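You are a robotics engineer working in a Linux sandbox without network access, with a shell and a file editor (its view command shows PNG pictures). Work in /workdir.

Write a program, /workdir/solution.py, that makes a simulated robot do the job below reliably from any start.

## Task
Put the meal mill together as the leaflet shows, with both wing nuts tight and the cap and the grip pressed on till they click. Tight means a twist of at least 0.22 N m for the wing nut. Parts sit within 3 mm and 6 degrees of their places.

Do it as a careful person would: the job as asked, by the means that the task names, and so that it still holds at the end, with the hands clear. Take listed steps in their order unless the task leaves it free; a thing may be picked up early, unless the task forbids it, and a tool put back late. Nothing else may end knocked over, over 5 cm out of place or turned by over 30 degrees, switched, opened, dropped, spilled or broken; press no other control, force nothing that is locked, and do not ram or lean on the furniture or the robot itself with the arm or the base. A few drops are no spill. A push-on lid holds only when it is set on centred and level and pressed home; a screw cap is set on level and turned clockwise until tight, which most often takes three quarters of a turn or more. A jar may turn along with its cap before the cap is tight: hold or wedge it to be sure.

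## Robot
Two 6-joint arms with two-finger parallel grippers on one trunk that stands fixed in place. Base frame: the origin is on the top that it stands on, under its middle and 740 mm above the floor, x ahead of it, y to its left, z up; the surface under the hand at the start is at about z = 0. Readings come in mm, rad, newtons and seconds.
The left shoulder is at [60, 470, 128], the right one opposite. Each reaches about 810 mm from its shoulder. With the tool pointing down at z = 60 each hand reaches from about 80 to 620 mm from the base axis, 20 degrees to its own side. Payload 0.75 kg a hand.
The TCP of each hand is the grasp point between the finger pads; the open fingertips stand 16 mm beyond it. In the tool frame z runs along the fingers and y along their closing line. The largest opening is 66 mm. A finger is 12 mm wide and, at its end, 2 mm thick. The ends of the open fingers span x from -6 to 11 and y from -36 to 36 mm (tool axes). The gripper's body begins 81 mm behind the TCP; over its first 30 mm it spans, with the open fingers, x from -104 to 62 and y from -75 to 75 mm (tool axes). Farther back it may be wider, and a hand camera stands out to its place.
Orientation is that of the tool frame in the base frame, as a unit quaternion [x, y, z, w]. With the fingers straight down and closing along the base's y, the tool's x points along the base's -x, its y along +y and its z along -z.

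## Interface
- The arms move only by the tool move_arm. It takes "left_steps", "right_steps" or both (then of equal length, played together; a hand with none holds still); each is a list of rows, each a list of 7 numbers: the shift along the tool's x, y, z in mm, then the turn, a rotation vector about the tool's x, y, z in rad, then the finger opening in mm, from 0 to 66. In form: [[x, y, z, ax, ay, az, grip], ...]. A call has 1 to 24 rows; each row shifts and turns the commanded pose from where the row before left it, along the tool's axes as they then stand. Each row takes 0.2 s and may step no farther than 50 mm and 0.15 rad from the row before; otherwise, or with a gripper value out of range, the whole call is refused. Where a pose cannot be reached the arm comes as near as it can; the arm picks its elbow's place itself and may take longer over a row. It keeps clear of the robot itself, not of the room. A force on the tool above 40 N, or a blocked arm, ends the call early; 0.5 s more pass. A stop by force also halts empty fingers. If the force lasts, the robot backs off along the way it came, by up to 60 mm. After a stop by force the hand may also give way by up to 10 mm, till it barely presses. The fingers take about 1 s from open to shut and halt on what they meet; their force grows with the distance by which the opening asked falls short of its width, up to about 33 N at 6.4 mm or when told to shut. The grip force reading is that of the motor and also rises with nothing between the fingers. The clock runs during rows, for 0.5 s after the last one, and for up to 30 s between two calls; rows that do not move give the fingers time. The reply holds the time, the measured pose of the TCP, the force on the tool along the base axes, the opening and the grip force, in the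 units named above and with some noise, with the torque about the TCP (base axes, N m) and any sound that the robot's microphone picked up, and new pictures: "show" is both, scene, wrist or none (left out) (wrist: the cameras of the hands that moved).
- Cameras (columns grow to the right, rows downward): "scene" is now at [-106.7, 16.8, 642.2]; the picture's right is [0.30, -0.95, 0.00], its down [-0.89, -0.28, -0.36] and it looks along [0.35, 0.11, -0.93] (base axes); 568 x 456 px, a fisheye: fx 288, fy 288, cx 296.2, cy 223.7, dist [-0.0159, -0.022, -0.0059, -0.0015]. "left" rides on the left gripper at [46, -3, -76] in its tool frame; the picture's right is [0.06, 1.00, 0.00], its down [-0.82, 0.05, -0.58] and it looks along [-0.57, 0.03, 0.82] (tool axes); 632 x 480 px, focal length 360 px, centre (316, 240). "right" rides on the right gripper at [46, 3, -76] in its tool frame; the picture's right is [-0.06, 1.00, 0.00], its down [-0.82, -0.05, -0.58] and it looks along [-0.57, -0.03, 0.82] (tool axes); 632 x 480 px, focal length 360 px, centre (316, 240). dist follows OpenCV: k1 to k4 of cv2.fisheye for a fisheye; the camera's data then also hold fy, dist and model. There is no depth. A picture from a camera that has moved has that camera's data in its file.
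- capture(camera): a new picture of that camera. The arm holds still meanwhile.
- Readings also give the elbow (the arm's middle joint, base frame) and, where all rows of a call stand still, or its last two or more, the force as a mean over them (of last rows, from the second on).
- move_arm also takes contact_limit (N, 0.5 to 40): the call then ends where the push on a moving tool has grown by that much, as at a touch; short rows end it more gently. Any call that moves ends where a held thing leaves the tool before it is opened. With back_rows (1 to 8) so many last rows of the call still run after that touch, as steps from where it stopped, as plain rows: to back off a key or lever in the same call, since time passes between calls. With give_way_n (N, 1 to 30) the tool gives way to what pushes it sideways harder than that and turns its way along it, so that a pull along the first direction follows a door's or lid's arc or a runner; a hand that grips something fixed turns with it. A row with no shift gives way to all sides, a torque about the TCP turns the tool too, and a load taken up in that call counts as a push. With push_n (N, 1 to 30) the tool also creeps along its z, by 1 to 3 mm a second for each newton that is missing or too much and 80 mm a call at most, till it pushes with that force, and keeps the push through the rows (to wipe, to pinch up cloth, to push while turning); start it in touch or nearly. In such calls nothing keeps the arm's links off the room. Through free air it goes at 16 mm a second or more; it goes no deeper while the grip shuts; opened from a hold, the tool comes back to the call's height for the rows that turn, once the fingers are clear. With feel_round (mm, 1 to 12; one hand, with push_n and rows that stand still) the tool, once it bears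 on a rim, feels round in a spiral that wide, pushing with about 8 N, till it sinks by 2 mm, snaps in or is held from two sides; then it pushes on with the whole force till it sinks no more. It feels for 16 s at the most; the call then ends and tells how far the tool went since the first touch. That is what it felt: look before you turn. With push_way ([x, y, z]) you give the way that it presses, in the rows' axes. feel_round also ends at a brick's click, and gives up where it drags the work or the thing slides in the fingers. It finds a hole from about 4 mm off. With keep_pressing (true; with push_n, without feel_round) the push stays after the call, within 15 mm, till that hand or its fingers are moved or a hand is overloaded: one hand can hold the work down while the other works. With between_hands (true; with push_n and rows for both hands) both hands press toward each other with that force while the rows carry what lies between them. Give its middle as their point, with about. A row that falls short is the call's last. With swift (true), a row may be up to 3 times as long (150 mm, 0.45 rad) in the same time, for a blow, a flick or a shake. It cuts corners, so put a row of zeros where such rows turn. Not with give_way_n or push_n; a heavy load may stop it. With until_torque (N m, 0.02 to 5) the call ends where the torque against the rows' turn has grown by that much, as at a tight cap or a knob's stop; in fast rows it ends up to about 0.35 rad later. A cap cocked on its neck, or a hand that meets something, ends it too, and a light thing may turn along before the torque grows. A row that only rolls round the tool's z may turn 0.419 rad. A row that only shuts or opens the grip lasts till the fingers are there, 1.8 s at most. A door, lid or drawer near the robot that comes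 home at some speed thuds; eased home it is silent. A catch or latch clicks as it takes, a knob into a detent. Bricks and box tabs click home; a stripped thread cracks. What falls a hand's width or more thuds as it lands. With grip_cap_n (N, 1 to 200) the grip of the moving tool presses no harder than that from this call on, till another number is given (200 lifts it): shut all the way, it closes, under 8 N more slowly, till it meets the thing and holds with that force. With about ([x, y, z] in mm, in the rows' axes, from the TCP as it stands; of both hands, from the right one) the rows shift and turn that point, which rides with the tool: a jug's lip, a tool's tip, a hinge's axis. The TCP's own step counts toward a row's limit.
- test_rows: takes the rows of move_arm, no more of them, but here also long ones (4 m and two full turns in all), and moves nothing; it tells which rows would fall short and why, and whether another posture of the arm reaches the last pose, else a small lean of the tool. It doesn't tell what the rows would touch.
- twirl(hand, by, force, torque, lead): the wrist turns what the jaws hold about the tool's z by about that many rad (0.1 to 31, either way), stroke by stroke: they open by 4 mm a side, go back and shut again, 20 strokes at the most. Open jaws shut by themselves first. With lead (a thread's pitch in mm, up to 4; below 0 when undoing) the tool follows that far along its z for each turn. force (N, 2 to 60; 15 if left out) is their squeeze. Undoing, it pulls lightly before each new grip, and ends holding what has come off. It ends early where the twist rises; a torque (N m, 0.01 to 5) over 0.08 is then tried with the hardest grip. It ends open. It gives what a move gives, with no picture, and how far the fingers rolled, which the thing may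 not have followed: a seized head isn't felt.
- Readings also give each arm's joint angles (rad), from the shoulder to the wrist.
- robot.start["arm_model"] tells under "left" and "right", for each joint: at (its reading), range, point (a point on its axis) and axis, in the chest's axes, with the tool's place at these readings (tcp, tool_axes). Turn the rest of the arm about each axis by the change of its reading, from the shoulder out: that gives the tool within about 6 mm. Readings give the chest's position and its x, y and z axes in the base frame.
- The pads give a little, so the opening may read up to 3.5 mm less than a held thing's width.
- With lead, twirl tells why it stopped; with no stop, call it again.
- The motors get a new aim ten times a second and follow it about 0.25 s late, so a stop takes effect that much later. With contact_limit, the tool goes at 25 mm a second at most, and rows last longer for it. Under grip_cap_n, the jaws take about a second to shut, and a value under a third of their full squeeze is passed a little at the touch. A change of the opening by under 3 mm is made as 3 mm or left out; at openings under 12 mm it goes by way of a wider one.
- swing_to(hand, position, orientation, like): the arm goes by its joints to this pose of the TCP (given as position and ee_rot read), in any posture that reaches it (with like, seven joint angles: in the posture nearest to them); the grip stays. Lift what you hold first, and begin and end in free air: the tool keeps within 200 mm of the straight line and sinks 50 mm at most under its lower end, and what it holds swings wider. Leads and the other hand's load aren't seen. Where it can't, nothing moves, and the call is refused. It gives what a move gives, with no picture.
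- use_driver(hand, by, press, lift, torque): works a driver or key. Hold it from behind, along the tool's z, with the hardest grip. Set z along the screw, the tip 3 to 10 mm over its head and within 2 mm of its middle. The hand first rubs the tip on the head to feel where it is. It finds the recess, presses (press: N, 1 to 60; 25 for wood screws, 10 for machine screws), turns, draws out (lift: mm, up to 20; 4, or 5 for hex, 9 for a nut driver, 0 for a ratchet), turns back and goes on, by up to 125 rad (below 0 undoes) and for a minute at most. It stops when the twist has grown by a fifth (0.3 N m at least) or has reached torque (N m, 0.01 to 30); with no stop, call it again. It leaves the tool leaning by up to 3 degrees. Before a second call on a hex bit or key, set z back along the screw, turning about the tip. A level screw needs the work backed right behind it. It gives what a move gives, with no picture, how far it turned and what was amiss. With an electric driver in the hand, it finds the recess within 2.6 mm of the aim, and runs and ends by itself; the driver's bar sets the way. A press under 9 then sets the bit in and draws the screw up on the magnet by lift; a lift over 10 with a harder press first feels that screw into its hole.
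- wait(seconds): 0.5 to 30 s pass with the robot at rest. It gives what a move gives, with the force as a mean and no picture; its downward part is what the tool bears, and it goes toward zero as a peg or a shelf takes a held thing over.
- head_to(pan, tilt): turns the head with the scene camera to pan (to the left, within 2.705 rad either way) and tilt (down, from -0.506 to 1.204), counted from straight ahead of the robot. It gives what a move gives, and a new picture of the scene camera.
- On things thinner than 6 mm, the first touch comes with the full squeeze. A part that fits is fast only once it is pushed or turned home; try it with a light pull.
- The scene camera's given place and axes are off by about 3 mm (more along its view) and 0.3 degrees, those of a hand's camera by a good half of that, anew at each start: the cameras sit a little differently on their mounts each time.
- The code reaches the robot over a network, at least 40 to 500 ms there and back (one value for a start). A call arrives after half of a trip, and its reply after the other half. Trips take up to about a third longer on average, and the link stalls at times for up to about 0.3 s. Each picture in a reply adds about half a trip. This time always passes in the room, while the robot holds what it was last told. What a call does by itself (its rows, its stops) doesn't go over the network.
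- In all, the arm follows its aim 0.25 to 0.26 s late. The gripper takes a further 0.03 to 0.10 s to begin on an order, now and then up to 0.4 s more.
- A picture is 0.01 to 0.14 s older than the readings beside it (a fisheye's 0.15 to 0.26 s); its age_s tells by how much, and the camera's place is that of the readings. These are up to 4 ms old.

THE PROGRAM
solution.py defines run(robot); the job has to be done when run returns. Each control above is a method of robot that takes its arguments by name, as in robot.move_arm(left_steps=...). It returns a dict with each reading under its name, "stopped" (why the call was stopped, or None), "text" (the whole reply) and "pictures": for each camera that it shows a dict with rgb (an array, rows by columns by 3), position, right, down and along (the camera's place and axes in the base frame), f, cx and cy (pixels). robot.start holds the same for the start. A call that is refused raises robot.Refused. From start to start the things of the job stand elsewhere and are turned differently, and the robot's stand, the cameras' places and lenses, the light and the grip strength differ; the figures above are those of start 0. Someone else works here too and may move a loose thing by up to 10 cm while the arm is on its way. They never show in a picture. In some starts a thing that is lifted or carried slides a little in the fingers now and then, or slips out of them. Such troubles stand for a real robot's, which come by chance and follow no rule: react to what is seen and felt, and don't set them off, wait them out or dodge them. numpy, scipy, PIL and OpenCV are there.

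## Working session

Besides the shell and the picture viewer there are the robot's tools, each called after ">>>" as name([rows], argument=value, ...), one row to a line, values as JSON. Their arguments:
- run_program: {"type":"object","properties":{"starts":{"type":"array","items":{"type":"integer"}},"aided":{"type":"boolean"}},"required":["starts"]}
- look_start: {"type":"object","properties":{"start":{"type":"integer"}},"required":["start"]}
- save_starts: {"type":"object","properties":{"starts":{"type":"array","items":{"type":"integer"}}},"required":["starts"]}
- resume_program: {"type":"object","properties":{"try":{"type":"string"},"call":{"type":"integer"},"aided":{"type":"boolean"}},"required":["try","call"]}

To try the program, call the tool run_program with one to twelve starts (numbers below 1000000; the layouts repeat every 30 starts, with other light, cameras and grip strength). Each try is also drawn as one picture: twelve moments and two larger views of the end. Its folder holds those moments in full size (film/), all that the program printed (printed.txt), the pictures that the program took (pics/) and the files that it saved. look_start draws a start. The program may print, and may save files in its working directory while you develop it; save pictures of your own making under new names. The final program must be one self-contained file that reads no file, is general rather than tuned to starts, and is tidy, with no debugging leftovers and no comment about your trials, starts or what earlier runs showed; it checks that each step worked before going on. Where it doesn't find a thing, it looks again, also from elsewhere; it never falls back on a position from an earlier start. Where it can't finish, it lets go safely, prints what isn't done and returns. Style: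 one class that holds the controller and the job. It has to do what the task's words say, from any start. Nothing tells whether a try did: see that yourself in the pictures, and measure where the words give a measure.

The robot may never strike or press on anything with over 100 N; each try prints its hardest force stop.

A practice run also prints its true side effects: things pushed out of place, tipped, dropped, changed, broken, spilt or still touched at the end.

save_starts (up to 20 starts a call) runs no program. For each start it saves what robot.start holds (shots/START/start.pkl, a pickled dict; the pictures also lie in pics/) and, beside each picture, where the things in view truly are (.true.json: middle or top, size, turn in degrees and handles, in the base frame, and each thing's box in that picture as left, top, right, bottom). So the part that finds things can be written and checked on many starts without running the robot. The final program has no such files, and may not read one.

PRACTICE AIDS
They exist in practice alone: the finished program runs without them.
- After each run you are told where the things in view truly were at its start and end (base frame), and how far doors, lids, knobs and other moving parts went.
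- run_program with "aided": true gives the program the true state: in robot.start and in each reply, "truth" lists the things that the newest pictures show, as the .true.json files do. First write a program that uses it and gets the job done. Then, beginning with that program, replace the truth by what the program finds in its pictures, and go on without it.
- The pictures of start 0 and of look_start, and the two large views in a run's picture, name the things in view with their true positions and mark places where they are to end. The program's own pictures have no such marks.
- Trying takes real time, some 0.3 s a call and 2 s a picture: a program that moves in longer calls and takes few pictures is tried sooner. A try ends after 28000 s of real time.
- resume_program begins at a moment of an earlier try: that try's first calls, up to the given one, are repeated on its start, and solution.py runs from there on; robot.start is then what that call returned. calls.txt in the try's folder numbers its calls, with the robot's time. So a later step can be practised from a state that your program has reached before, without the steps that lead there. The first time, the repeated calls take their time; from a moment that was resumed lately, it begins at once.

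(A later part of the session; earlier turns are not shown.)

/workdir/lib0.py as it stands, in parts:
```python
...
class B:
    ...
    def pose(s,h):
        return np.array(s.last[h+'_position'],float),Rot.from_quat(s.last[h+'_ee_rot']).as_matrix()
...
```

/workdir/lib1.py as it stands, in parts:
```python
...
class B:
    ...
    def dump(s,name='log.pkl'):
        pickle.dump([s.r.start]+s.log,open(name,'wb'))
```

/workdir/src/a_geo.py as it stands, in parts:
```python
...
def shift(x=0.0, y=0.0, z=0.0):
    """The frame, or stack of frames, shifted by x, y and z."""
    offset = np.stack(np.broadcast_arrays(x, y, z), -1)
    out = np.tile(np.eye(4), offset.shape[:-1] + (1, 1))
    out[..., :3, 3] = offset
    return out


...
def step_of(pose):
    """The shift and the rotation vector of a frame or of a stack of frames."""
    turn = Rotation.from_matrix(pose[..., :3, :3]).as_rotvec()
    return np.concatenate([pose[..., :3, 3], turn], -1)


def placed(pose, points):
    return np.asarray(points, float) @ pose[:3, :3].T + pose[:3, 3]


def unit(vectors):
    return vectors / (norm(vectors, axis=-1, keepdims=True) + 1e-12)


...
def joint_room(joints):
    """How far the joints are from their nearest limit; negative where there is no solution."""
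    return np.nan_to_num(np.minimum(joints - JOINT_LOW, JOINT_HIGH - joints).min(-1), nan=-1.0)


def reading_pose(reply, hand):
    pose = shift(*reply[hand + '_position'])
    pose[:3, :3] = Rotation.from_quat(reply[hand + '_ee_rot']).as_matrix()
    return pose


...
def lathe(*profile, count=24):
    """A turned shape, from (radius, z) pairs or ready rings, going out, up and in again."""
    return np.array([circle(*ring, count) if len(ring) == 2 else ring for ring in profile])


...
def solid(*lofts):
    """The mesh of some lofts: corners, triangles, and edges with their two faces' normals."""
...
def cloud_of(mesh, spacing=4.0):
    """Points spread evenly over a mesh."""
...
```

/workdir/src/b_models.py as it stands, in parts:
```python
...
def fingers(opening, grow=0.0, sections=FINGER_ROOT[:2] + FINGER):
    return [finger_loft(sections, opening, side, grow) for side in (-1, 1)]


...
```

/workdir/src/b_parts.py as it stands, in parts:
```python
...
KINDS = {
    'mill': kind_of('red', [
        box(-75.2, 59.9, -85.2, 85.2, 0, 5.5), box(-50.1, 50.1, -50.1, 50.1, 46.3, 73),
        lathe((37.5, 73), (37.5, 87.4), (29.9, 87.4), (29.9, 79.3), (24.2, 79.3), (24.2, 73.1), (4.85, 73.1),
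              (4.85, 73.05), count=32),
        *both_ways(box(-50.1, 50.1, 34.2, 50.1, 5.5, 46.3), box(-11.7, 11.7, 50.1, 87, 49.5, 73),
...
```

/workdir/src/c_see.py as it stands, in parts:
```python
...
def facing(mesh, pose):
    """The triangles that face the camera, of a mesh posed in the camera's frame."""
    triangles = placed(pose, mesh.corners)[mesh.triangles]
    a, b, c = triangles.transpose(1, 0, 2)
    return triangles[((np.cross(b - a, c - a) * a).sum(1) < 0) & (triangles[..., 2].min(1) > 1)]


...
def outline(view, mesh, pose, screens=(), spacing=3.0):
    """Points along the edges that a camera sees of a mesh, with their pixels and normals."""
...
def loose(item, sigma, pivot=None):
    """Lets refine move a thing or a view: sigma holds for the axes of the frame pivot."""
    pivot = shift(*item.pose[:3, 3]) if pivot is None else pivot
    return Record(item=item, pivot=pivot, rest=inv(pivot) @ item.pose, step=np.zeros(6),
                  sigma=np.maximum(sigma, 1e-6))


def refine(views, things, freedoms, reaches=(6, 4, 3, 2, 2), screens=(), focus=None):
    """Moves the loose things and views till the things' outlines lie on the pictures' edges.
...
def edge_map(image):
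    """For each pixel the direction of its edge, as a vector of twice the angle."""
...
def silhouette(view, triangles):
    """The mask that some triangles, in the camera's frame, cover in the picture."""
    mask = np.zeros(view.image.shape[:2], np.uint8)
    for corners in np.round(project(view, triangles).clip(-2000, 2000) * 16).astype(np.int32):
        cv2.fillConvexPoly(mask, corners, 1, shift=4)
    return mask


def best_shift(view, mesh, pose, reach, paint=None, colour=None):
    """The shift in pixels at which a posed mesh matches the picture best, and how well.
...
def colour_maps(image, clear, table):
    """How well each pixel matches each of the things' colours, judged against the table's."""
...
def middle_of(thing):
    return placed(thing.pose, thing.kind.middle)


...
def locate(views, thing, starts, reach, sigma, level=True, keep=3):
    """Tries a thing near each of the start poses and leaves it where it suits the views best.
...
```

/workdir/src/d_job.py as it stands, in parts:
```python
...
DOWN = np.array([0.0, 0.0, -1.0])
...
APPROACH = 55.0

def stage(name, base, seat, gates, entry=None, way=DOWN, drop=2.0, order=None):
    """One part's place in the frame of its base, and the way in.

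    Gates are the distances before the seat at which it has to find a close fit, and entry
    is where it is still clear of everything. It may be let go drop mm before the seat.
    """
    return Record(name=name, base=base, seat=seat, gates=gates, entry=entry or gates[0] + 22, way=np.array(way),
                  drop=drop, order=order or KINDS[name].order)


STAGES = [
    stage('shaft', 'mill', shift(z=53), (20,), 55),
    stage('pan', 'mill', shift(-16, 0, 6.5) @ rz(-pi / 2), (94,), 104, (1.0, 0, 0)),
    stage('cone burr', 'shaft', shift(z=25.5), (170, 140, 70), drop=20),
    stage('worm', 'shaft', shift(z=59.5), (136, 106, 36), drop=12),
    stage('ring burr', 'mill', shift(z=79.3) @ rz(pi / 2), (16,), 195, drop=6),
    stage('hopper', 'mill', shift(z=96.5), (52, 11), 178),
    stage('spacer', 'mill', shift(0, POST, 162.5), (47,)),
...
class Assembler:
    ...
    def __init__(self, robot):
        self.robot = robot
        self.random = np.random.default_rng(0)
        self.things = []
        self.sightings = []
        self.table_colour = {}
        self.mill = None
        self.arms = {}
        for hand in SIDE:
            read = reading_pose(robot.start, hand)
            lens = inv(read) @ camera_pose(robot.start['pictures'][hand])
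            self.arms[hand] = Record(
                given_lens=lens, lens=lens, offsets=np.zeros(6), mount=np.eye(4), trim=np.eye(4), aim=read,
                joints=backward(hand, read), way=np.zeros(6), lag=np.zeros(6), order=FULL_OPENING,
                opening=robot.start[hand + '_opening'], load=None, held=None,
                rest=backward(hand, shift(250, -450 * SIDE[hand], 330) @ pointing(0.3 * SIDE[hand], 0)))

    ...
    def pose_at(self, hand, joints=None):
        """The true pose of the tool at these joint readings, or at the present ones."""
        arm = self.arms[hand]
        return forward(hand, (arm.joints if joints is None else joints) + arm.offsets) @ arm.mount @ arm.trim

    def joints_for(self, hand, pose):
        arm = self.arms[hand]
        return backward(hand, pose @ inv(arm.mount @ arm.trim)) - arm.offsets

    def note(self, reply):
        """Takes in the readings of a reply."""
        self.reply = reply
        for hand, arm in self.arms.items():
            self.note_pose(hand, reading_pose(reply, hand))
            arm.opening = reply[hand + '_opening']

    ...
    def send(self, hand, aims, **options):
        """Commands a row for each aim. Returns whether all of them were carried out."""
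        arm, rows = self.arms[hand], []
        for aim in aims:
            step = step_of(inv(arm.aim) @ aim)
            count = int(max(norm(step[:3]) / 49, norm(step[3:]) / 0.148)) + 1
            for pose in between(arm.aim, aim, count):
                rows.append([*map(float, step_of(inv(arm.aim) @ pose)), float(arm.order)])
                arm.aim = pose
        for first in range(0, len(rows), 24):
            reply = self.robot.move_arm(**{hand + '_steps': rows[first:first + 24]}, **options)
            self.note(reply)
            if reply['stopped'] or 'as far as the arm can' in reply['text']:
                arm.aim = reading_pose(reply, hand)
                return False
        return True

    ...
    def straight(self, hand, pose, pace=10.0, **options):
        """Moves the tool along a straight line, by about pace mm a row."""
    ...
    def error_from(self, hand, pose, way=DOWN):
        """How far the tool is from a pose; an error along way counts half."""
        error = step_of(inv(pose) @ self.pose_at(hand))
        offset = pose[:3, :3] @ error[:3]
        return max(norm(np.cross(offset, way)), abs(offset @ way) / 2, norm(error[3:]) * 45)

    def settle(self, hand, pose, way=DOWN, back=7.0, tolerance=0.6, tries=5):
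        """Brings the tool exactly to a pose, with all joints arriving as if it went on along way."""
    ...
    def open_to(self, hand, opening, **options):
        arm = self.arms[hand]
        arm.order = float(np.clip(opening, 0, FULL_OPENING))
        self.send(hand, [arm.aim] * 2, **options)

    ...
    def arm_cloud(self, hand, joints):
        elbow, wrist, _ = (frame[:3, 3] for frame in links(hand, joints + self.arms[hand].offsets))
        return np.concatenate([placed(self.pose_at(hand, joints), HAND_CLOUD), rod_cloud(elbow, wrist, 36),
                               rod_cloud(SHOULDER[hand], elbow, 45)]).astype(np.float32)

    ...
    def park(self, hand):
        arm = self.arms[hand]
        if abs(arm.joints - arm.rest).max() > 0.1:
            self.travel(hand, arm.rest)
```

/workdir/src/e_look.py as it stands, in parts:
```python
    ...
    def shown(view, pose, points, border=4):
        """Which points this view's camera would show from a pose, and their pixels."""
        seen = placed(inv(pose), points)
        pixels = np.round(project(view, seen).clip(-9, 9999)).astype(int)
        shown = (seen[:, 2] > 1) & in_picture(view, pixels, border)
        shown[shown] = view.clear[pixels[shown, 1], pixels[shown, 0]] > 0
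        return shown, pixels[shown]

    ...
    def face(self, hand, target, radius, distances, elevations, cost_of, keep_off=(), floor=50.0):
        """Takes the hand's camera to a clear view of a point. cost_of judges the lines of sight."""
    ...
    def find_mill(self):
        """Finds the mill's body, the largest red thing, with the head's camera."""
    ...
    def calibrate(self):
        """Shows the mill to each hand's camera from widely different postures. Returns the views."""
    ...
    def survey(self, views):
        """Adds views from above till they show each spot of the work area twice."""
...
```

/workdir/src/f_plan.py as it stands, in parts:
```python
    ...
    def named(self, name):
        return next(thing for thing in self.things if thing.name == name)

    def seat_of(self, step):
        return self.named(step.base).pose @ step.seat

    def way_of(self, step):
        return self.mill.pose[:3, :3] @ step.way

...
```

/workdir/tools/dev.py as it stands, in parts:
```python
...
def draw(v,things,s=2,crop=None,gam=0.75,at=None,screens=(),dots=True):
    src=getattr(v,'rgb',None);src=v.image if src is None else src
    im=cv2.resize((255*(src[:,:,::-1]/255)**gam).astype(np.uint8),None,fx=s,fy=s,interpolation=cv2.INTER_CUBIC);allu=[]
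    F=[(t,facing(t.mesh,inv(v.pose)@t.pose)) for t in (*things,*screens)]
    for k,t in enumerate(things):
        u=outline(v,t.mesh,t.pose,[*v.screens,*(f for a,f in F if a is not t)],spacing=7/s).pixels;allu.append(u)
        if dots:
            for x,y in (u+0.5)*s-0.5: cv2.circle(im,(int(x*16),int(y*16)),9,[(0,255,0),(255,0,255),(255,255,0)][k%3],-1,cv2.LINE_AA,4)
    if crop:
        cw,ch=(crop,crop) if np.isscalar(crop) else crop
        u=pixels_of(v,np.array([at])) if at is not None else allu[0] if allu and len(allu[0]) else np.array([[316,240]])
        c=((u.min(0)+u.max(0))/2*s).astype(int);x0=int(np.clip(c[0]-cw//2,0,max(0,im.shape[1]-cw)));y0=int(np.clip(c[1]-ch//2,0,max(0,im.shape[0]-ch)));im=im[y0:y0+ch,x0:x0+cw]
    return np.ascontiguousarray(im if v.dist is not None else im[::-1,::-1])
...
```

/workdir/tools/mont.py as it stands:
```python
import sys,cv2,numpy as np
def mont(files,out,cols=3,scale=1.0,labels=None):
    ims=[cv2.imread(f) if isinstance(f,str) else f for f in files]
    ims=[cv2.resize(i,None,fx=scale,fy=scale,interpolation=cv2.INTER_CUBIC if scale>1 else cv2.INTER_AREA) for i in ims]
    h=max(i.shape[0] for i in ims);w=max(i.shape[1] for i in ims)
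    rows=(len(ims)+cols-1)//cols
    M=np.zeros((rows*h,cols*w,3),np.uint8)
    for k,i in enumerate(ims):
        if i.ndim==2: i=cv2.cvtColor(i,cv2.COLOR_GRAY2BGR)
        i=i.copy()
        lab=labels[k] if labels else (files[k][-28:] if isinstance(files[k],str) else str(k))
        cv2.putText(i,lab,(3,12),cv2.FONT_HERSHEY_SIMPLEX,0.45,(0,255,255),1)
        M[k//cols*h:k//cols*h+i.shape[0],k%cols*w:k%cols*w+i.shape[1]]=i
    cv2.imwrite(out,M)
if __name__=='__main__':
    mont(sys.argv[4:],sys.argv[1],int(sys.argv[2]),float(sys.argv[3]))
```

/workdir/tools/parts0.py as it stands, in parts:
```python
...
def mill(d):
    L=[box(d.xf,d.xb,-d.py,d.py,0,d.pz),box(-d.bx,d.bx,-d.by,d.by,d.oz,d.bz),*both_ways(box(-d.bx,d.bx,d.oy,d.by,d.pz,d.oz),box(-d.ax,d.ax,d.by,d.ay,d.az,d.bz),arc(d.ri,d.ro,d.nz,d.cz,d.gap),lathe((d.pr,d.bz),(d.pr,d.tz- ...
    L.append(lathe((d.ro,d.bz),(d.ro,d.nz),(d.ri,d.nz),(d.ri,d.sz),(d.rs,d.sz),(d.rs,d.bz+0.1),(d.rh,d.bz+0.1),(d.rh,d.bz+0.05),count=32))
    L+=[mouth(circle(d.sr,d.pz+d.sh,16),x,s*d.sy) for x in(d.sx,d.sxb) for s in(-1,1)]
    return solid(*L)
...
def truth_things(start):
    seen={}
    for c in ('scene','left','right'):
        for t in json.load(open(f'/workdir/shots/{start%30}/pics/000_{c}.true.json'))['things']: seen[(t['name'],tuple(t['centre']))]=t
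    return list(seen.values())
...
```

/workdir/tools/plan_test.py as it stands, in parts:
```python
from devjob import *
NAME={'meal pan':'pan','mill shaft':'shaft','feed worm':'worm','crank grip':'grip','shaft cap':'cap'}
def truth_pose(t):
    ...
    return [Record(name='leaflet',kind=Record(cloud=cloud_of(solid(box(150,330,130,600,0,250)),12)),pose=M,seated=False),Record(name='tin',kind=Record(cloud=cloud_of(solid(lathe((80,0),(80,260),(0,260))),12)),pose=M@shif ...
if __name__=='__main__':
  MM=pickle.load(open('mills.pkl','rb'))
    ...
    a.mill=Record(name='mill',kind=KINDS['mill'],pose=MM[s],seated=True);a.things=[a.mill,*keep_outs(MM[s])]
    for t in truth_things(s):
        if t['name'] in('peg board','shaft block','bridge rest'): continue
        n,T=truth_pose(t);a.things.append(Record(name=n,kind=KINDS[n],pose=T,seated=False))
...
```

View /workdir/view/a.png

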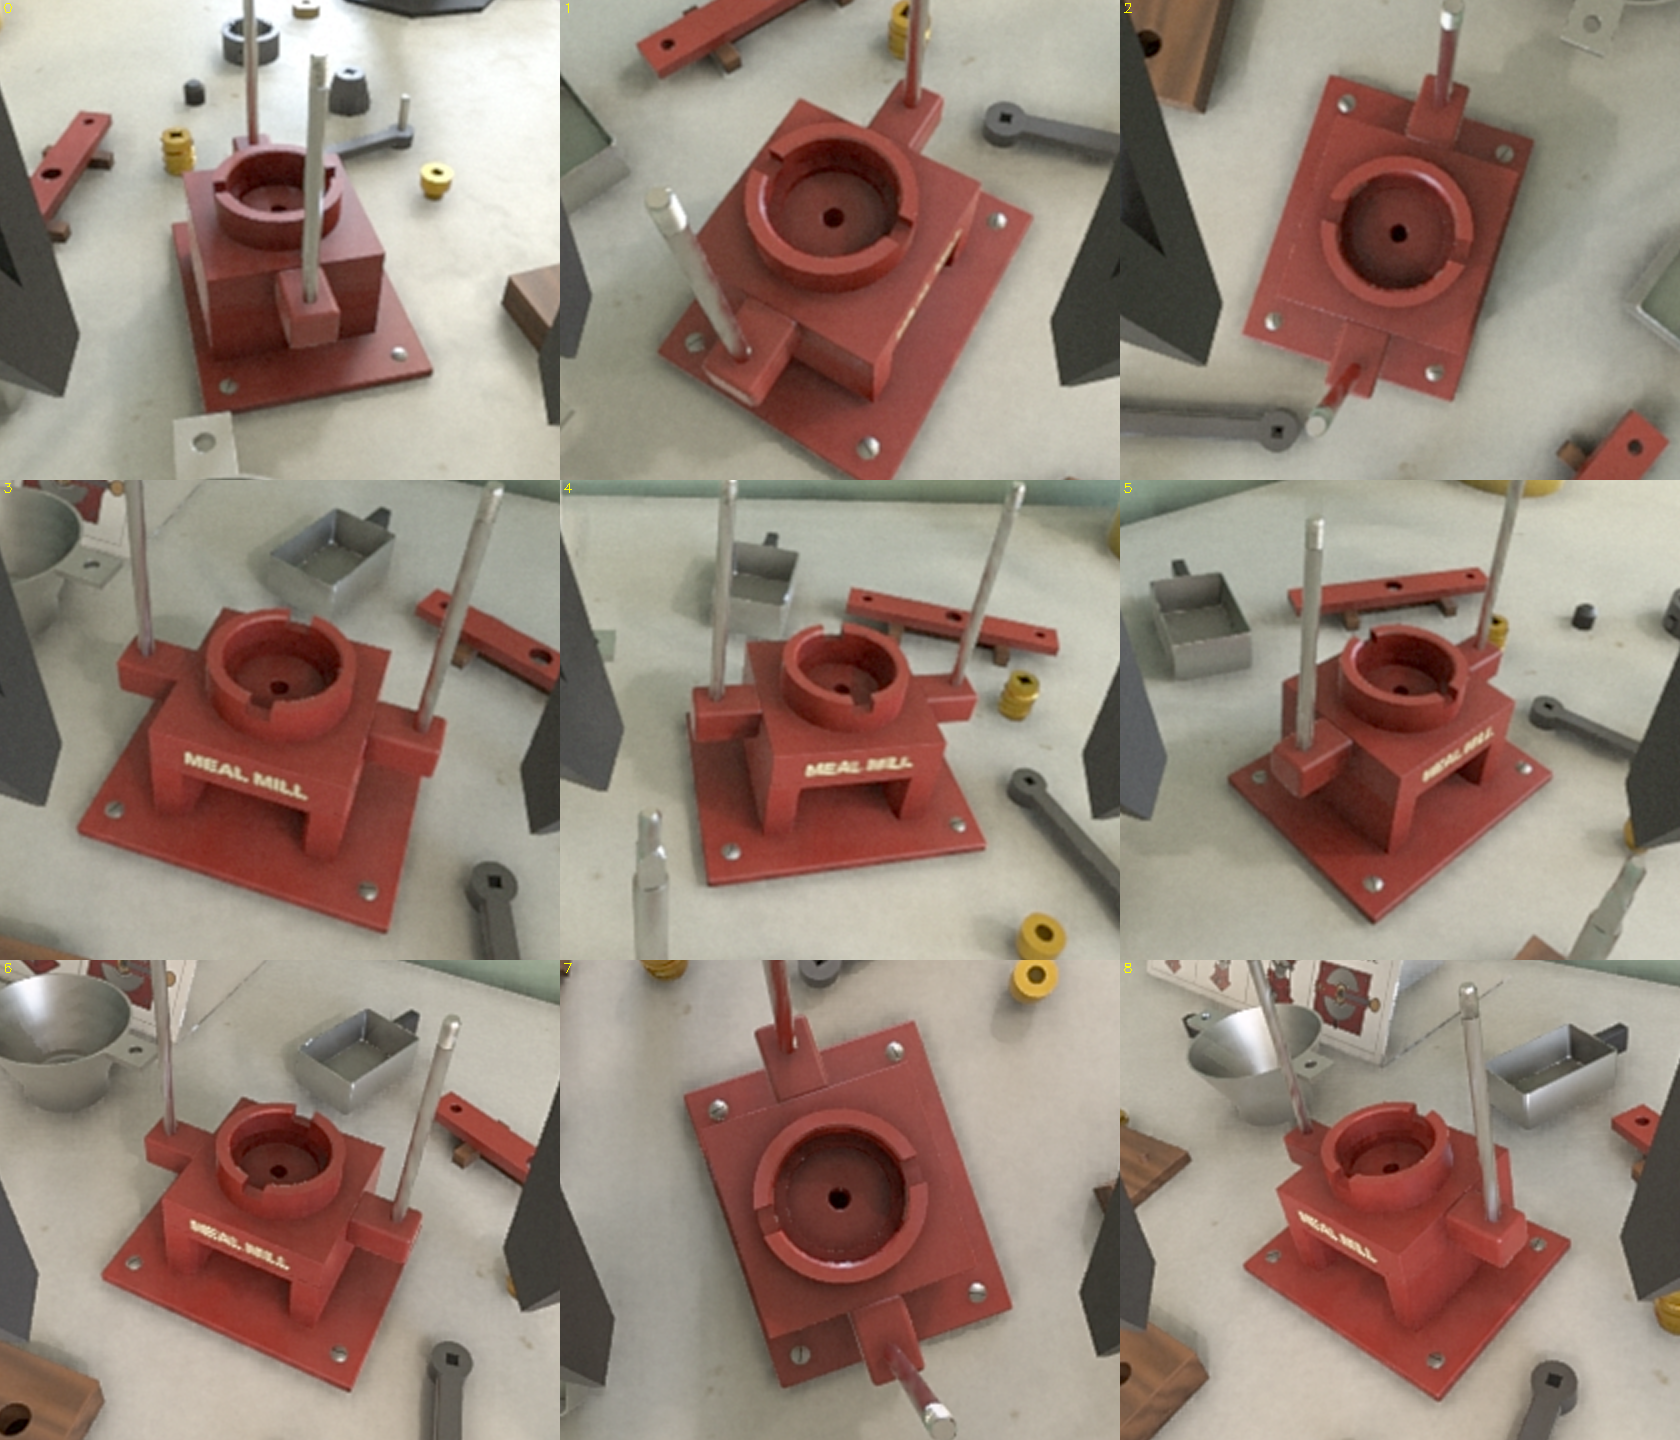

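```bash
cd /workdir; sed -i 's/box(-50.1, 50.1, -50.1, 50.1, 46.3, 73),$/box(-50.1, 50.1, -50.1, 50.1, 46.3, 73),\n        box(45, 50.1, -50.1, 50.1, 5.5, 46.3),/' src/b_parts.py
cat > src/g_work.py <<'E'

    # ---------------------------------------------------------------------- handling

    def track(self, hand, view):
        """Finds, in the hand's own picture, how its load lies in the fingers."""
        arm, tool = self.arms[hand], self.pose_at(hand)
        load, pivot = arm.load, tool @ shift(3, 0, 9)
        sigma = (3, 0.5, 3, 0.02, 0.08, 0.03)
        results, first = [], load.pose
        for nod in (0, -0.15, 0.15, -0.35, 0.35):
            load.pose = pivot @ ry(nod) @ inv(pivot) @ first
            offset, _ = best_shift(view, load.kind.mesh, load.pose, 30, load.kind.paint, view.colours[load.kind.colour])
            for share in (0, 1) if nod == 0 and norm(offset) > 5 else (nod != 0,):
                slide = tool[:3, :3] @ (share * np.array([-offset[1] * 0.82, 0, -offset[1] * 0.58]) / 3.6)
                load.pose = shift(*slide) @ pivot @ ry(nod) @ inv(pivot) @ first
                refine([view], [load], [loose(load, sigma, pivot)], (10, 7, 5, 3, 2))
                results.append((load.fit - 0.1 * abs(nod) - 0.03 * share, load.fit, load.pose))
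            if max(result[1] for result in results) > 0.55:
                break
        _, load.fit, load.pose = max(results, key=lambda result: result[0])
        arm.held = inv(tool) @ load.pose
        return load.fit

    def sight(self, hands, focus, thing=None, sigma=None):
        """Fits the cameras, the shaft and one more thing to pictures of the mill near a point.

        The thing is the first hand's load, or a part that is given with its freedom.
        """
        views = [self.look(hand) for hand in hands]
        arm, shaft = self.arms[hands[0]], self.named('shaft')
        if arm.load is not None:
            self.track(hands[0], views[0])
        thing = thing or arm.load
        built = [t for t in self.things if t.seated and t is not thing]
        freedoms = [loose(view, (2.5, 2.5, 2.5, 0.01, 0.01, 0.01), shift(*focus)) for view in views]
        if shaft.seated and shaft is not thing:
            freedoms.append(loose(shaft, (0.1, 0.1, 0.1, 0.006, 0.006, 0.05), shaft.pose @ shift(z=20)))
        refine(views, built, freedoms, (8, 5, 3), [thing])
        self.trim(views)
        if thing is arm.load:
            thing.pose = self.pose_at(hands[0]) @ arm.held
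            freedoms.append(loose(thing, (1, 0.5, 1, 0.02, 0.02, 0.02), self.pose_at(hands[0])))
        else:
            freedoms.append(loose(thing, sigma, thing.pose))
        refine(views, [*built, thing], freedoms, (5, 3, 2, 2), focus=focus)
        self.trim(views)
        if thing is arm.load:
            arm.held = inv(self.pose_at(hands[0])) @ thing.pose
        return views

    def trim(self, views):
        """Corrects the hands' poses by what their pictures have shown."""
        for view in views:
            arm = self.arms[view.camera]
            arm.trim = arm.trim @ inv(self.pose_at(view.camera)) @ view.pose @ inv(arm.lens)

    def watch(self, hand, target, later):
        """Brings the other hand's camera to a side view of the work, clear of this hand's later poses."""
        own = unit(target - (self.pose_at(hand) @ self.arms[hand].lens)[:3, 3])
        keep_off = [self.arm_cloud(hand, q) for q in self.joints_for(hand, np.array(later)) if joint_room(q) > -0.5]
        return self.face(OTHER[hand], target, 22, (180, 220, 270, 330), (8, 18, 30, 42),
                         lambda rays: 2 * (unit(rays) @ own) ** 2 + norm(rays, axis=1) / 150 + abs(unit(rays)[:, 2]),
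                         keep_off, 90)

    def pick(self, thing, move):
        """Takes a part up. Returns whether the hand holds it."""
        hand, grip = move.hand, move.grip
        arm, kind = self.arms[hand], thing.kind
        thing.pose = thing.pose @ move.turn
        self.park(OTHER[hand])
        arm.order = min(FULL_OPENING, grip.width + 14)
        if not self.travel(hand, self.joints_for(hand, thing.pose @ grip.pose @ shift(z=-APPROACH))):
            return False
        self.straight(hand, thing.pose @ grip.pose @ shift(z=-32))
        view, before = self.look(hand), thing.pose
        locate([view], thing, [before], 4, (1.5, 1.5, 0.7, 0.002, 0.002, 0.03), level=False)
        self.report('pre-grasp', thing, before)
        if thing.score < 0.25:
            thing.pose = before
            self.straight(hand, self.pose_at(hand) @ shift(z=32 - APPROACH))
            return False
        goal = thing.pose @ grip.pose
        self.straight(hand, goal @ shift(z=-12), 7)
        self.straight(hand, goal, 4)
        if self.error_from(hand, goal, goal[:3, 2]) > 1.5:
            self.settle(hand, goal, goal[:3, 2], tolerance=1.2, tries=2)
        self.report('grasp', Record(pose=self.pose_at(hand)), goal)
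        self.open_to(hand, 0)
        tool = self.pose_at(hand)
        if abs(arm.opening + 1.5 - grip.width) > 5:
            self.open_to(hand, grip.width + 14)
            self.straight(hand, tool @ shift(z=-APPROACH))
            return False
        arm.held = inv(tool) @ thing.pose
        arm.held[1, 3] = inv(grip.pose)[1, 3]
        arm.load = thing
        self.straight(hand, shift(z=35) @ tool, 6)
        before = thing.pose
        self.track(hand, self.look(hand))
        self.report('in hand', thing, before)
        return True

    def release(self, hand, width):
        """Lets the load go and backs away from it."""
        arm = self.arms[hand]
        arm.load = None
        self.open_to(hand, width + 9)
        self.straight(hand, self.pose_at(hand) @ shift(z=-40))

    def set_down(self, move):
        hand, arm = move.hand, self.arms[move.hand]
        thing, goal = arm.load, move.goal @ inv(arm.held)
        if not self.travel(hand, self.joints_for(hand, shift(z=35) @ goal)):
            return False
        self.track(hand, self.look(hand))
        goal = move.goal @ inv(arm.held)
        self.straight(hand, shift(z=10) @ goal, 7)
        self.straight(hand, shift(z=-0.5) @ goal, 3, touching=True)
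        self.report('set down', thing, move.goal)
        self.release(hand, move.grip.width)
        thing.pose = move.goal
        return True

    def advance(self, hand, goal, way, pace, **options):
        """Moves the load along its way to a pose. Returns by how much it falls short."""
        arm = self.arms[hand]
        self.straight(hand, goal @ inv(arm.held), pace, touching=True, **options)
        return (goal - arm.load.pose)[:3, 3] @ way

    def insert(self, step, move):
        """Brings the load to its seat and lets go of it there."""
        hand, arm, way = move.hand, self.arms[move.hand], self.way_of(step)
        thing = arm.load

        def before_seat(distance):
            return shift(*(-distance * way)) @ self.seat_of(step) @ move.goal

        def tool_for(distance):
            return before_seat(distance) @ inv(arm.held)

        if not self.travel(hand, self.joints_for(hand, shift(z=30 * way[0]) @ tool_for(step.entry))):
            return False
        self.straight(hand, tool_for(step.entry))
        hands = [hand]
        target = placed(before_seat(step.gates[0]), step.nose)
        if self.watch(hand, target, [tool_for(d) for d in (step.gates[0], 0)] + [tool_for(0) @ shift(z=-40)]):
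            hands.append(OTHER[hand])
        if step.entry > step.gates[0] + 40:
            self.sight(hands[:1], middle_of(thing))
        for number, gate in enumerate(step.gates):
            self.straight(hand, tool_for(gate + 6), touching=number > 0)
            for attempt in range(4):
                if number == 0 or attempt:
                    self.sight(hands, placed(before_seat(gate), step.nose))
                    self.report('sighted', thing, before_seat(gate + 6))
                    miss = self.settle(hand, tool_for(gate + 3), way, 4.0)
                    self.report('settled %.2f' % miss, thing, before_seat(gate + 3))
                short = self.advance(hand, before_seat(max(gate - 7, move.drop)), way, 2.5)
                self.report('gate %d short %.1f' % (gate, short), thing, before_seat(max(gate - 7, move.drop)))
                if short < 3:
                    break
                if attempt:
                    self.feel(hand, way)
                    self.report('felt', thing, before_seat(gate))
                    if (thing.pose - before_seat(gate))[:3, 3] @ way > 4:
                        break
                self.straight(hand, shift(*(-6 * way)) @ self.pose_at(hand), 3, touching=True)
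            else:
                return False
        self.advance(hand, before_seat(move.drop + 4), way, 6)
        short = self.advance(hand, before_seat(move.drop or -2.5), way, 2.5)
        self.report('seat short %.1f' % short, thing, before_seat(0))
        self.release(hand, move.grip.width)
        thing.pose, thing.seated = before_seat(0), True
        self.sight(hands, middle_of(thing), thing, (1, 1, 3, 0.02, 0.02, 0.1))
        self.report('seated', thing, before_seat(0))
        return True

    def feel(self, hand, way, radius=3.0, force=9.0):
        """Lets the tool feel round for the fit while it pushes along way."""
        arm = self.arms[hand]
        self.send(hand, [arm.aim] * 2, push_n=force, feel_round=radius, push_way=list(arm.aim[:3, :3].T @ way))

    def report(self, *_):
        pass

    def fit_part(self, step):
        """Does one stage of the leaflet."""
        side = np.sign(step.seat[1, 3])
        thing = max((t for t in self.things if t.name == step.name and not t.seated),
                    key=lambda t: side * t.pose[1, 3])
        for _ in range(6):
            if not self.inspect(thing):
                return False
            move = self.plan(thing, step)
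            if move is None:
                return False
            if not self.pick(thing, move):
                continue
            if move.final:
                return self.insert(step, move)
            if not self.set_down(move):
                return False
        return False
E
python - <<'E'
s=open('/workdir/src/d_job.py').read()
s=s.replace("way=DOWN, drop=2.0, order=None):","way=DOWN, drop=2.0, order=None, nose=(0, 0, 0)):").replace("drop=drop, order=order or KINDS[name].order)","drop=drop, order=order or KINDS[name].order, nose=nose)")
s=s.replace("(94,), 104, (1.0, 0, 0)),","(94,), 104, (1.0, 0, 0), nose=(0, 20, 34)),").replace("(52, 11), 178),","(52, 11), 178, nose=(0, 0, 66)),")
open('/workdir/src/d_job.py','w').write(s)
E
cat > tools/devjob.py <<'E'
from dev import *
import io
NAME={'meal pan':'pan','mill shaft':'shaft','feed worm':'worm','crank grip':'grip','shaft cap':'cap'}
def truth_things(start):
    seen={}
    for c in ('scene','left','right'):
        for t in json.load(open(f'/workdir/shots/{start%30}/pics/000_{c}.true.json'))['things']: seen[(t['name'],tuple(t['centre']))]=t
    return list(seen.values())
def truth_pose(t):
    n=NAME.get(t['name'],t['name']);K=KINDS[n];c=np.array(t['centre'])
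    yaw=radians(t['yaw'])+(pi/2 if n in('bridge','hopper') else 0)
    if t['tilt']<20: R=rz(yaw)
    elif t['tilt']>160: R=rz(yaw)@ry(pi)
    else: R=rz(yaw)@rx(radians(90 if n!='grip' else 87))@rz(-pi/2)
    return n,shift(*c)@R@shift(*-K.middle)
KINDS.setdefault('leaflet',Record(cloud=cloud_of(solid(box(150,330,130,600,0,250)),12)))
KINDS.setdefault('tin',Record(cloud=cloud_of(solid(lathe((80,0),(80,260),(0,260))),12)))
def new(n,T): return Record(name=n,kind=KINDS[n],pose=T,seated=False)
def keep_outs(M): return [new('leaflet',M),new('tin',M@shift(268,-490))]
def from_truth(L):
    out=[]
    for t in L:
        if t['name'] in('peg board','shaft block','bridge rest'): continue
        n,T=truth_pose(t);out.append(new(n,T))
        if n=='shaft': out.append(new('block',T@shift(30,0,-6)@rz(pi/2)))
        if n=='bridge': out.append(new('rest',T@shift(0,0,-12)))
    return out
def start_no(): return int(os.getcwd().split('start')[-1].split('_')[0])
class Saver(pickle.Pickler):
    def persistent_id(self,o):
        if isinstance(o,Record):
            for n,k in KINDS.items():
                if k is o: return n
class Loader(pickle.Unpickler):
    def persistent_load(self,n): return KINDS[n]
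def save(o,f):
    with open(f,'wb') as h: Saver(h).dump(o)
def load(f): return Loader(open(f,'rb')).load()
class Spy:
    "counts and logs the calls"
    def __init__(self,robot,job): self.r=robot;self.start=robot.start;self.Refused=robot.Refused;self.job=job;self.n=0;self.log=[];self.spent=0
    def __getattr__(self,name):
        f=getattr(self.r,name)
        def call(**k):
            t=time.time();r=f(**k);self.spent+=time.time()-t;self.n+=1;self.last=r
            if name!='capture':
                self.log.append(dict(n=self.n,name=name,args=k,reply={a:b for a,b in r.items() if a not in('pictures','truth')},aim={h:a.aim for h,a in self.job.arms.items()},lag={h:a.lag for h,a in self.job.arms.items()},way={h:a.way for h,a in self.job.arms.items()}))
                extra=[l for l in r['text'].split('\n') if any(w in l.lower() for w in('click','thud','sound','felt','feel','crack','as far as','twist','slid'))]
                if r['stopped'] or extra: self.job.say('   [%d %s] %s %s'%(self.n,name,r['stopped'],' | '.join(extra)[:400]))
            return r
        return call
class Logged:
    "keeps every view, with the things as they were believed, for later study"
    tag=''
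    def setup(self):
        self.robot=Spy(self.robot,self);self.views=[];self.t0=time.time();self.out=open('log.txt','w')
    def say(self,*a): print(*a,file=self.out,flush=True)
    def look(self,camera):
        v=super().look(camera);r=self.robot.last
        v.rgb=r['pictures'][camera]['rgb'];v.tag=self.tag;v.truth=r.get('truth');v.n=self.robot.n;v.pose0=v.pose;v.table=self.table_colour[camera]
        v.before=[(t.name,t.pose,t.seated) for t in self.things];self.pending=getattr(self,'pending',[])+[v]
        return v
    def flush(self,keep=False):
        os.makedirs('v',exist_ok=True)
        for v in getattr(self,'pending',[]):
            d={k:x for k,x in vars(v).items() if k not in('image','edges','clear','colours','rgb')};d['after']=[(t.name,t.pose,t.seated) for t in self.things]
            d['png']=cv2.imencode('.png',v.rgb)[1];pickle.dump(d,open('v/%04d.pkl'%v.n,'wb'))
        self.pending=[]
    def report(self,what,thing,ref):
        e=step_of(inv(ref)@thing.pose);e[:3]=ref[:3,:3]@e[:3];e[3:]=np.degrees(ref[:3,:3]@e[3:])
        V=[v.n for v in getattr(self,'pending',[])];self.flush()
        self.say('  %4d %-22s d=%s r=%s fit %.2f sc %.2f open %s %s'%(self.robot.n,what,e[:3].round(1),e[3:].round(1),getattr(thing,'fit',0),getattr(thing,'score',0),[round(a.opening,1) for a in self.arms.values()],V or ''))
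    def inspect(self,thing):
        b=thing.pose;r=super().inspect(thing);self.report('inspect '+thing.name,thing,b);return r
    def plan(self,thing,step=None,**k):
        t=time.time();m=super().plan(thing,step,**k)
        self.say('  plan',thing.name,'NONE' if m is None else '%s pitch %d final %s moves %d drop %.0f to %s'%(m.hand,round(np.degrees(np.arctan2(-m.grip.pose[2,0],-m.grip.pose[2,2]))),m.final,m.moves,m.drop,m.goal[:3,3].round()),'%.1fs'%(time.time()-t));return m
    def travel(self,hand,goal,*a,**k):
        r=super().travel(hand,goal,*a,**k)
        if not r: self.say('  travel failed',hand,np.round(goal,2))
        return r
    def checkpoint(self,name):
        self.flush();d={k:v for k,v in vars(self).items() if k not in('robot','views','out','pending','reply','t0')}
        save(dict(state=d,n=self.robot.n),f'ck_{name}.pkl');pickle.dump(self.robot.log,open('calls.pkl','wb'))
        self.say('CHECKPOINT',name,'call',self.robot.n,'real %.0f (robot %.0f) clock %.0f'%(time.time()-self.t0,self.robot.spent,self.reply['clock']))
    def restore(self,f):
        D=load(f);vars(self).update(D['state']);self.robot.n=D['n'];self.reply=self.robot.start
def load_view(run,n):
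    if not os.path.isdir(run): run=glob.glob(f'/workdir/runs/{run}*')[0]
    v=Record(**pickle.load(open(f'{run}/v/{n:04d}.pkl','rb')));v.rgb=cv2.imdecode(v.png,1)
    v.image=cv2.GaussianBlur(v.rgb.astype(np.float32),(0,0),0.7);v.clear=np.ones(v.image.shape[:2],np.float32)
    for s in v.screens: v.clear*=1-silhouette(v,s)
    v.edges=edge_map(v.image)*v.clear[...,None];v.colours=colour_maps(v.image,v.clear,v.table);return v
E
python - <<'E'
s=open('/workdir/tools/dev.py').read()
s=s.replace("F=[(t,facing(t.mesh,","F=[(t,facing(t.kind.mesh,").replace("u=outline(v,t.mesh,t.pose,[*v.screens","u=outline(v,t.kind.mesh,t.pose,[*v.screens")
open('/workdir/tools/dev.py','w').write(s)
s=open('/workdir/tools/plan_test.py').read()
s="from devjob import *\n"+s[s.index("if __name__"):]
a=s.index("    for t in truth_things");b=s.index("    out=[]")
s=s[:a]+"    a.things+=from_truth(truth_things(s))\n"+s[b:]
open('/workdir/tools/plan_test.py','w').write(s)
E
cat > tools/show.py <<'E'
"show.py run scale crop name n n n ... : overlays of the believed poses"
from devjob import *
run,s,crop,name=sys.argv[1],float(sys.argv[2]),int(sys.argv[3]),sys.argv[4];ims=[];lab=[]
for a in sys.argv[5:]:
    v=load_view(run,int(a.rstrip('bn')));L=v.before if a.endswith('b') else v.after
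    if a.endswith('b'): v.pose=v.pose0
    T=[Record(name=n,kind=KINDS[n],pose=p) for n,p,_ in L if hasattr(KINDS[n],'mesh')]
    c=[t for t in T if t.name==name]
    c.sort(key=lambda t:norm(placed(inv(v.pose),middle_of(t))[:2]));T=c+[t for t in T if t.name!=name]
    at=placed(c[0].pose,(0,0,0) if name=='shaft' and a.endswith('x') else c[0].kind.middle) if c else None
    ims.append(draw(v,T,s,crop or None,at=at,dots=not a.endswith('n')));lab.append(f'{a} {v.camera} {v.tag}')
mont(ims,'/workdir/view/a.png',min(len(ims),max(1,1900//ims[0].shape[1])),1,lab)
E
cat > solution.py <<'E'
import sys
sys.path[:0]=['/workdir','/workdir/tools']
from devjob import *
class Dev(Logged,Assembler): pass
def run(robot):
    a=Dev(robot);a.setup();cfg=json.load(open('/workdir/cfg.json'));first=0
    try:
        if cfg.get('restore'):
            a.restore(cfg['restore']);first=cfg['first']
        else:
            a.find_mill();a.things+=keep_outs(a.mill.pose)
            for h in SIDE:
                arm=a.arms[h];r=robot.start
                a.note(a.robot.swing_to(hand=h,position=list(r[h+'_position']),orientation=list(r[h+'_ee_rot']),like=list(r[h+'_joint angles'])))
                a.say(a.reply['text'][:300],step_of(inv(arm.aim)@reading_pose(a.reply,h)))
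            for h in SIDE: a.park(h)
            a.tag='cal';V=a.calibrate();a.say('misfit',len(a.misfit),np.sqrt((a.misfit**2).mean(0)))
            a.tag='survey';V=a.survey(V);a.say('views',len(V))
            a.things+=from_truth(truth_things(start_no()))
        for i,st in list(enumerate(STAGES))[first:cfg.get('last',99)]:
            a.checkpoint(i);a.tag=st.name;a.say('STAGE',i,st.name)
            if not a.fit_part(st): a.say('FAILED');break
        else: a.checkpoint(i+1)
    finally:
        a.checkpoint('end')
E
echo '{"last":5}' > cfg.json; cat /tmp/plan1.txt
```

```text
1 [337.  69.] shaft:l0 pan:NONE cone burr:r-50d3(4s) worm:l40 ring burr:r54d6 hopper:l0 spacer:l0 spacer:absent bridge:r-40 bush:l-12d2 wing nut:NONE wing nut:l84>r47>r-12 setting ring:r-33 crank:l12 cap:l-12d2(3s) grip:l46 15s
2 [345. -30.] shaft:r24 pan:r-15 cone burr:r-50(4s) worm:r40 ring burr:r0>r54d6(13s) hopper:l0 spacer:l-12 spacer:r0 bridge:r-24 bush:r54 wing nut:NONE wing nut:NONE setting ring:r-12 crank:r-12 cap:r-12d2 grip:l62 26s
3 [341. -28.] shaft:l24 pan:NONE cone burr:r-50d3 worm:r40 ring burr:r54d6 hopper:l0 spacer:l-12 spacer:l-43d2 bridge:r-24 bush:r-24d2 wing nut:NONE wing nut:l-84>l47>r0(3s) setting ring:r-12 crank:NONE cap:r-12d2 grip:l54 18s
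```

>>> run_program(starts=[0])

```text
start 0: the program ran to its end; ended at 212 s after 75 calls; force stops 0; side effects: none; picture: runs/013_start0/film.png
truly, at the start (base frame, mm): meal pan middle [182.0, -166.0, 17.0], turned -11.0 degrees; mill shaft middle [110.0, 101.0, 104.0], turned -65.0 degrees; cone burr middle [290.0, -228.0, 17.0], turned 63.0 degrees; ring burr middle [52.0, -144.0, 14.0], turned -121.0 degrees; feed worm middle [246.0, -434.0, 16.0], turned 166.0 degrees; hopper middle [395.0, 190.0, 33.0], turned -90.0 degrees; spacer middle [325.0, 68.0, 10.0], turned 69.0 degrees; spacer middle [267.0, 361.0, 22.0], turned 140.0 degrees; bridge middle [547.0, -212.0, 17.0], turned -71.0 degrees; bush middle [209.0, 371.0, 23.0], turned -16.0 degrees; setting ring middle [350.0, -308.0, 7.0], turned -178.0 degrees; crank middle [522.0, -38.0, 23.0], turned 129.0 degrees; wing nut middle [158.0, 282.0, 8.0], turned -94.0 degrees; wing nut middle [356.0, 435.0, 8.0], turned 10.0 degrees; crank grip middle [335.0, 342.0, 15.0], turned -82.0 degrees; shaft cap middle [152.0, -295.0, 10.0], turned 66.0 degrees
truly, at the end (base frame, mm): meal pan middle [182.0, -166.0, 17.0], turned -11.0 degrees; mill shaft middle [110.0, 101.0, 104.0], turned -65.0 degrees; cone burr middle [290.0, -228.0, 17.0], turned 63.0 degrees; ring burr middle [52.0, -144.0, 14.0], turned -121.0 degrees; feed worm middle [246.0, -434.0, 16.0], turned 166.0 degrees; hopper middle [395.0, 190.0, 33.0], turned -90.0 degrees; spacer middle [325.0, 68.0, 10.0], turned 69.0 degrees; bridge middle [547.0, -212.0, 17.0], turned -71.0 degrees; bush middle [209.0, 371.0, 23.0], turned -16.0 degrees; setting ring middle [350.0, -308.0, 7.0], turned -178.0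 degrees; crank middle [522.0, -38.0, 23.0], turned 129.0 degrees; wing nut middle [158.0, 282.0, 8.0], turned -94.0 degrees; shaft cap middle [152.0, -295.0, 10.0], turned 66.0 degrees; shaft block middle [122.0, 74.0, 13.0], turned -65.0 degrees; peg board middle [246.0, 325.0, 10.0], turned -94.0 degrees; maize tin middle [610.0, -500.0, 88.0], turned -102.0 degrees
```

```bash
cd /workdir; cat $(ls -d runs/* | tail -1)/log.txt; cat /tmp/plan1.txt
```

```text
clock: 3.8
left_position: [309.4, 172.1, 305.1]
left_ee_rot: [0.003, 1.0, 0.01, -0.009]
left_wrist_force: [-0.7, 0.2, 3.5]
left_moment: [0.02, 0.02, -0.01]
left_opening: 66.0
left_finger_force: 0.2
left_joint angles: [0.873, 0.164, 0.0, 1.1, 0.002, 1.906, 0.869]
left_elbow: [129.1, 386.9, 414.0]
rig [-0.34 -0.64  2.69 -0.01  0.    0.  ]
clock: 4.9
left_position: [309.4, 172.1, 304.8]
left_ee_rot: [0.003, 1.0, 0.01, -0.01]
left_wrist_force: [0.8, 0.4, 2.1]
left_moment: [0.03, 0.04, 0.03]
left_opening: 66.0
left_finger_force: 0.1
left_joint angles: [0.873, 0.166, 0.0, 1.1, 0.002, 1.906, 0.869]
left_elbow: [129.1, 386.9, 414.0]
right_ [-0.74  0.95  2.57  0.    0.    0.  ]
misfit 18 [0.38 0.73 0.77 0.53 0.58 0.35]
views 28
CHECKPOINT 0 call 73 real 172 (robot 162) clock 206
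STAGE 0 shaft
    75 inspect shaft          d=[ 0.  -3.2  0. ] r=[ 0.   0.  -2.2] fit 0.57 sc 0.26 open [66.0, 66.0] [75]
FAILED
CHECKPOINT end call 75 real 177 (robot 167) clock 212
1 [337.  69.] shaft:l0 pan:NONE cone burr:r-50d3(4s) worm:l40 ring burr:r54d6 hopper:l0 spacer:l0 spacer:absent bridge:r-40 bush:l-12d2 wing nut:NONE wing nut:l84>r47>r-12 setting ring:r-33 crank:l12 cap:l-12d2(3s) grip:l46 15s
2 [345. -30.] shaft:r24 pan:r-15 cone burr:r-50(4s) worm:r40 ring burr:r0>r54d6(13s) hopper:l0 spacer:l-12 spacer:r0 bridge:r-24 bush:r54 wing nut:NONE wing nut:NONE setting ring:r-12 crank:r-12 cap:r-12d2 grip:l62 26s
3 [341. -28.] shaft:l24 pan:NONE cone burr:r-50d3 worm:r40 ring burr:r54d6 hopper:l0 spacer:l-12 spacer:l-43d2 bridge:r-24 bush:r-24d2 wing nut:NONE wing nut:l-84>l47>r0(3s) setting ring:r-12 crank:NONE cap:r-12d2 grip:l54 18s
4 [349. -26.] shaft:l24 pan:NONE cone burr:r-50(4s) worm:r46 ring burr:r0>r54d6(11s) hopper:l0 spacer:l47d2 spacer:r-33d2 bridge:r-24 bush:r-24d2 wing nut:l50>l12 wing nut:l47>r0 setting ring:r-24 crank:r-12 cap:r-24d2 grip:l-60 25s
5 [342. -26.] shaft:l24 pan:r-15 cone burr:r-50d3(4s) worm:r40 ring burr:r54d6 hopper:l0 spacer:l-12 spacer:l-43d2 bridge:r-24 bush:r-24d2 wing nut:l47>l12 wing nut:r84>r47>r0 setting ring:r-24 crank:r-33 cap:r-12d2(4s) grip:l54 18s
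6 [290. -79.] shaft:r33 pan:NONE cone burr:r-50d3(4s) worm:r54 ring burr:r54d6 hopper:r0 spacer:l-12 spacer:r-43d2(3s) bridge:r0 bush:l-40d2 wing nut:l47>r-12 wing nut:l47>r0 setting ring:r0 crank:r0 cap:r0d2 grip:l-84 17s
7 [336. -28.] shaft:l24 pan:NONE cone burr:r-50d3 worm:r40 ring burr:r54d6 hopper:l0 spacer:l0 spacer:r-12d2 bridge:r24 bush:r140>r-40d2(5s) wing nut:l47>l-12 wing nut:r84>r47>r0(4s) setting ring:r-12 crank:r-12>r-12 cap:r-12d2(3s) grip:r-33 23s
8 [ 342. -138.] shaft:r0 pan:r-25 cone burr:r-50d3(5s) worm:r40 ring burr:r54d6 hopper:r0 spacer:l-33d2 spacer:l-24>r0 bridge:r0 bush:l54 wing nut:NONE wing nut:l-40>r0 setting ring:r0 crank:r0 cap:r0d2 grip:l-33>r12 15s
9 [340. -27.] shaft:l24 pan:r-15 cone burr:l-50(4s) worm:r40 ring burr:r54d6 hopper:l0 spacer:l-12 spacer:l-43d2 bridge:r-24 bush:r-24d2(3s) wing nut:l-33>l12 wing nut:l-40>r0 setting ring:r-12 crank:r12 cap:r-12d2 grip:l84 17s
10 [342.  69.] shaft:l0 pan:l-25 cone burr:r-50d3 worm:r54 ring burr:r54d6 hopper:l0 spacer:l0 spacer:l-24d2 bridge:r-40 bush:l-12d2 wing nut:NONE wing nut:r47>r-12 setting ring:l-12 crank:r-33 cap:r-44d2 grip:NONE 11s
11 [336. -28.] shaft:l24 pan:NONE cone burr:r-50d3(4s) worm:r46 ring burr:r54d6 hopper:r35 spacer:l0 spacer:r-12d2 bridge:r-24 bush:l-33 wing nut:l47>l12 wing nut:NONE setting ring:r-12 crank:r12 cap:r-12d2 grip:l-72 15s
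12 [347. -33.] shaft:l24 pan:r15>r-15 cone burr:r54d3(4s) worm:r40 ring burr:r54d6 hopper:l0 spacer:l-12 spacer:r-40d2(4s) bridge:r-24 bush:l-40d2 wing nut:l-40>l12 wing nut:r84>r47>r0(4s) setting ring:r-12 crank:r-12 cap:r-12d2 grip:l-84 21s
13 [345.  74.] shaft:l0 pan:NONE cone burr:l0>l-50d3(10s) worm:r54 ring burr:r0>l54d6(6s) hopper:l0 spacer:l0 spacer:l-24d2 bridge:r-40 bush:l24 wing nut:NONE wing nut:r47>r-12 setting ring:r-43 crank:r-33 cap:r-44d2 grip:l-72 23s
14 [339. -33.] shaft:l24 pan:l0>r-15 cone burr:r-50d3 worm:r40 ring burr:r54d6 hopper:l0 spacer:l-12 spacer:r-12d2 bridge:r-24 bush:l-40d2 wing nut:l50>l12 wing nut:l-84>l47>r0 setting ring:r-12 crank:r12>r-12 cap:r-12d2 grip:l-72 12s
15 [344.  68.] shaft:l0 pan:NONE cone burr:r-50d3 worm:l40 ring burr:r54d6 hopper:l0 spacer:l0 spacer:l-24d2 bridge:r-40 bush:l-12d2 wing nut:l47>l0 wing nut:l84>r47>r-12 setting ring:r-40 crank:r-33 cap:absent grip:l-84 10s
16 [337. -26.] shaft:l24 pan:r-15 cone burr:r-50d3 worm:r40 ring burr:r54d6 hopper:l0 spacer:l0 spacer:l-43d2 bridge:r-24 bush:l-43d2 wing nut:l-40>l0 wing nut:l84>l47>r0 setting ring:r-12 crank:r-12 cap:r-12d2 grip:r-33 8s
17 [332. -30.] shaft:l24 pan:r-15d2 cone burr:r-50d3 worm:r40 ring burr:r0>r54d6(9s) hopper:r0 spacer:l0 spacer:l-43d2 bridge:r24 bush:l-33 wing nut:l-84>l47>l12 wing nut:NONE setting ring:r-12 crank:r-12 cap:r-12d2 grip:l54 18s
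```

```bash
cd /workdir; python tools/show.py 013 1.5 0 shaft 75 75n; python - <<'E'
import sys
sys.path[:0]=['/workdir/tools']
from devjob import *
S=load('runs/013_start0/ck_0.pkl')['state'];print(S['misfit'])
for h,a in S['arms'].items(): print(h,a.offsets*1e3,step_of(a.mount),step_of(a.lens),a.lag*1e3)
print(step_of(S['mill'].pose))
E
```

```text
[[-0.25  0.28 -1.88 -0.24 -0.7   0.49]
 [ 0.01 -0.73 -0.45  0.03  0.02 -0.21]
 [ 0.74 -2.52  0.12  0.28  1.12  0.26]
 [-0.15  0.06  1.09  0.13  0.23 -0.67]
 [-0.19  0.3  -0.19  0.26  0.39 -0.18]
 [ 0.69  1.26  0.74 -1.17  0.64  0.83]
 [-0.23  0.07 -0.23 -0.05  0.84  0.1 ]
 [-0.02  0.38 -0.42 -0.3  -0.18 -0.29]
 [-0.37 -0.25  0.76 -0.23  0.51 -0.33]
 [ 0.44  0.15  0.18 -1.32  0.02  0.22]
 [ 0.07 -0.04  0.07 -0.06  0.14 -0.11]
 [ 0.28 -0.34  0.22 -0.6  -0.2   0.39]
 [-0.31  0.43 -0.91  0.2  -0.35  0.18]
 [-0.76 -0.18 -0.02  0.13 -0.57  0.02]
 [-0.08 -0.21  0.19 -0.24 -0.52 -0.26]
 [-0.3   0.19 -0.23  0.52 -0.52 -0.  ]
 [ 0.13 -0.43  1.18 -0.93 -0.86  0.01]
 [ 0.44  0.36 -1.42 -0.17  0.94 -0.36]]
left [-12.3    3.08   5.37  10.59   4.73  -2.52] [ 0.49  1.05 -3.61 -0.   -0.    0.  ] [ 47.47  -0.83 -74.72  -0.49  -0.46   1.46] [ 4.13 -5.3  -1.45  2.12 -8.52  6.59]
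right [-4.38  1.65 -5.5  18.28 -6.93 10.67] [ 1.38  0.23 -3.87 -0.   -0.    0.01] [ 45.01   1.23 -76.89  -0.47  -0.5    1.57] [  6.9  -10.47  -4.93  -3.83  -6.32   7.2 ]
[343.22 -28.79   0.     0.    -0.    -0.  ]
```

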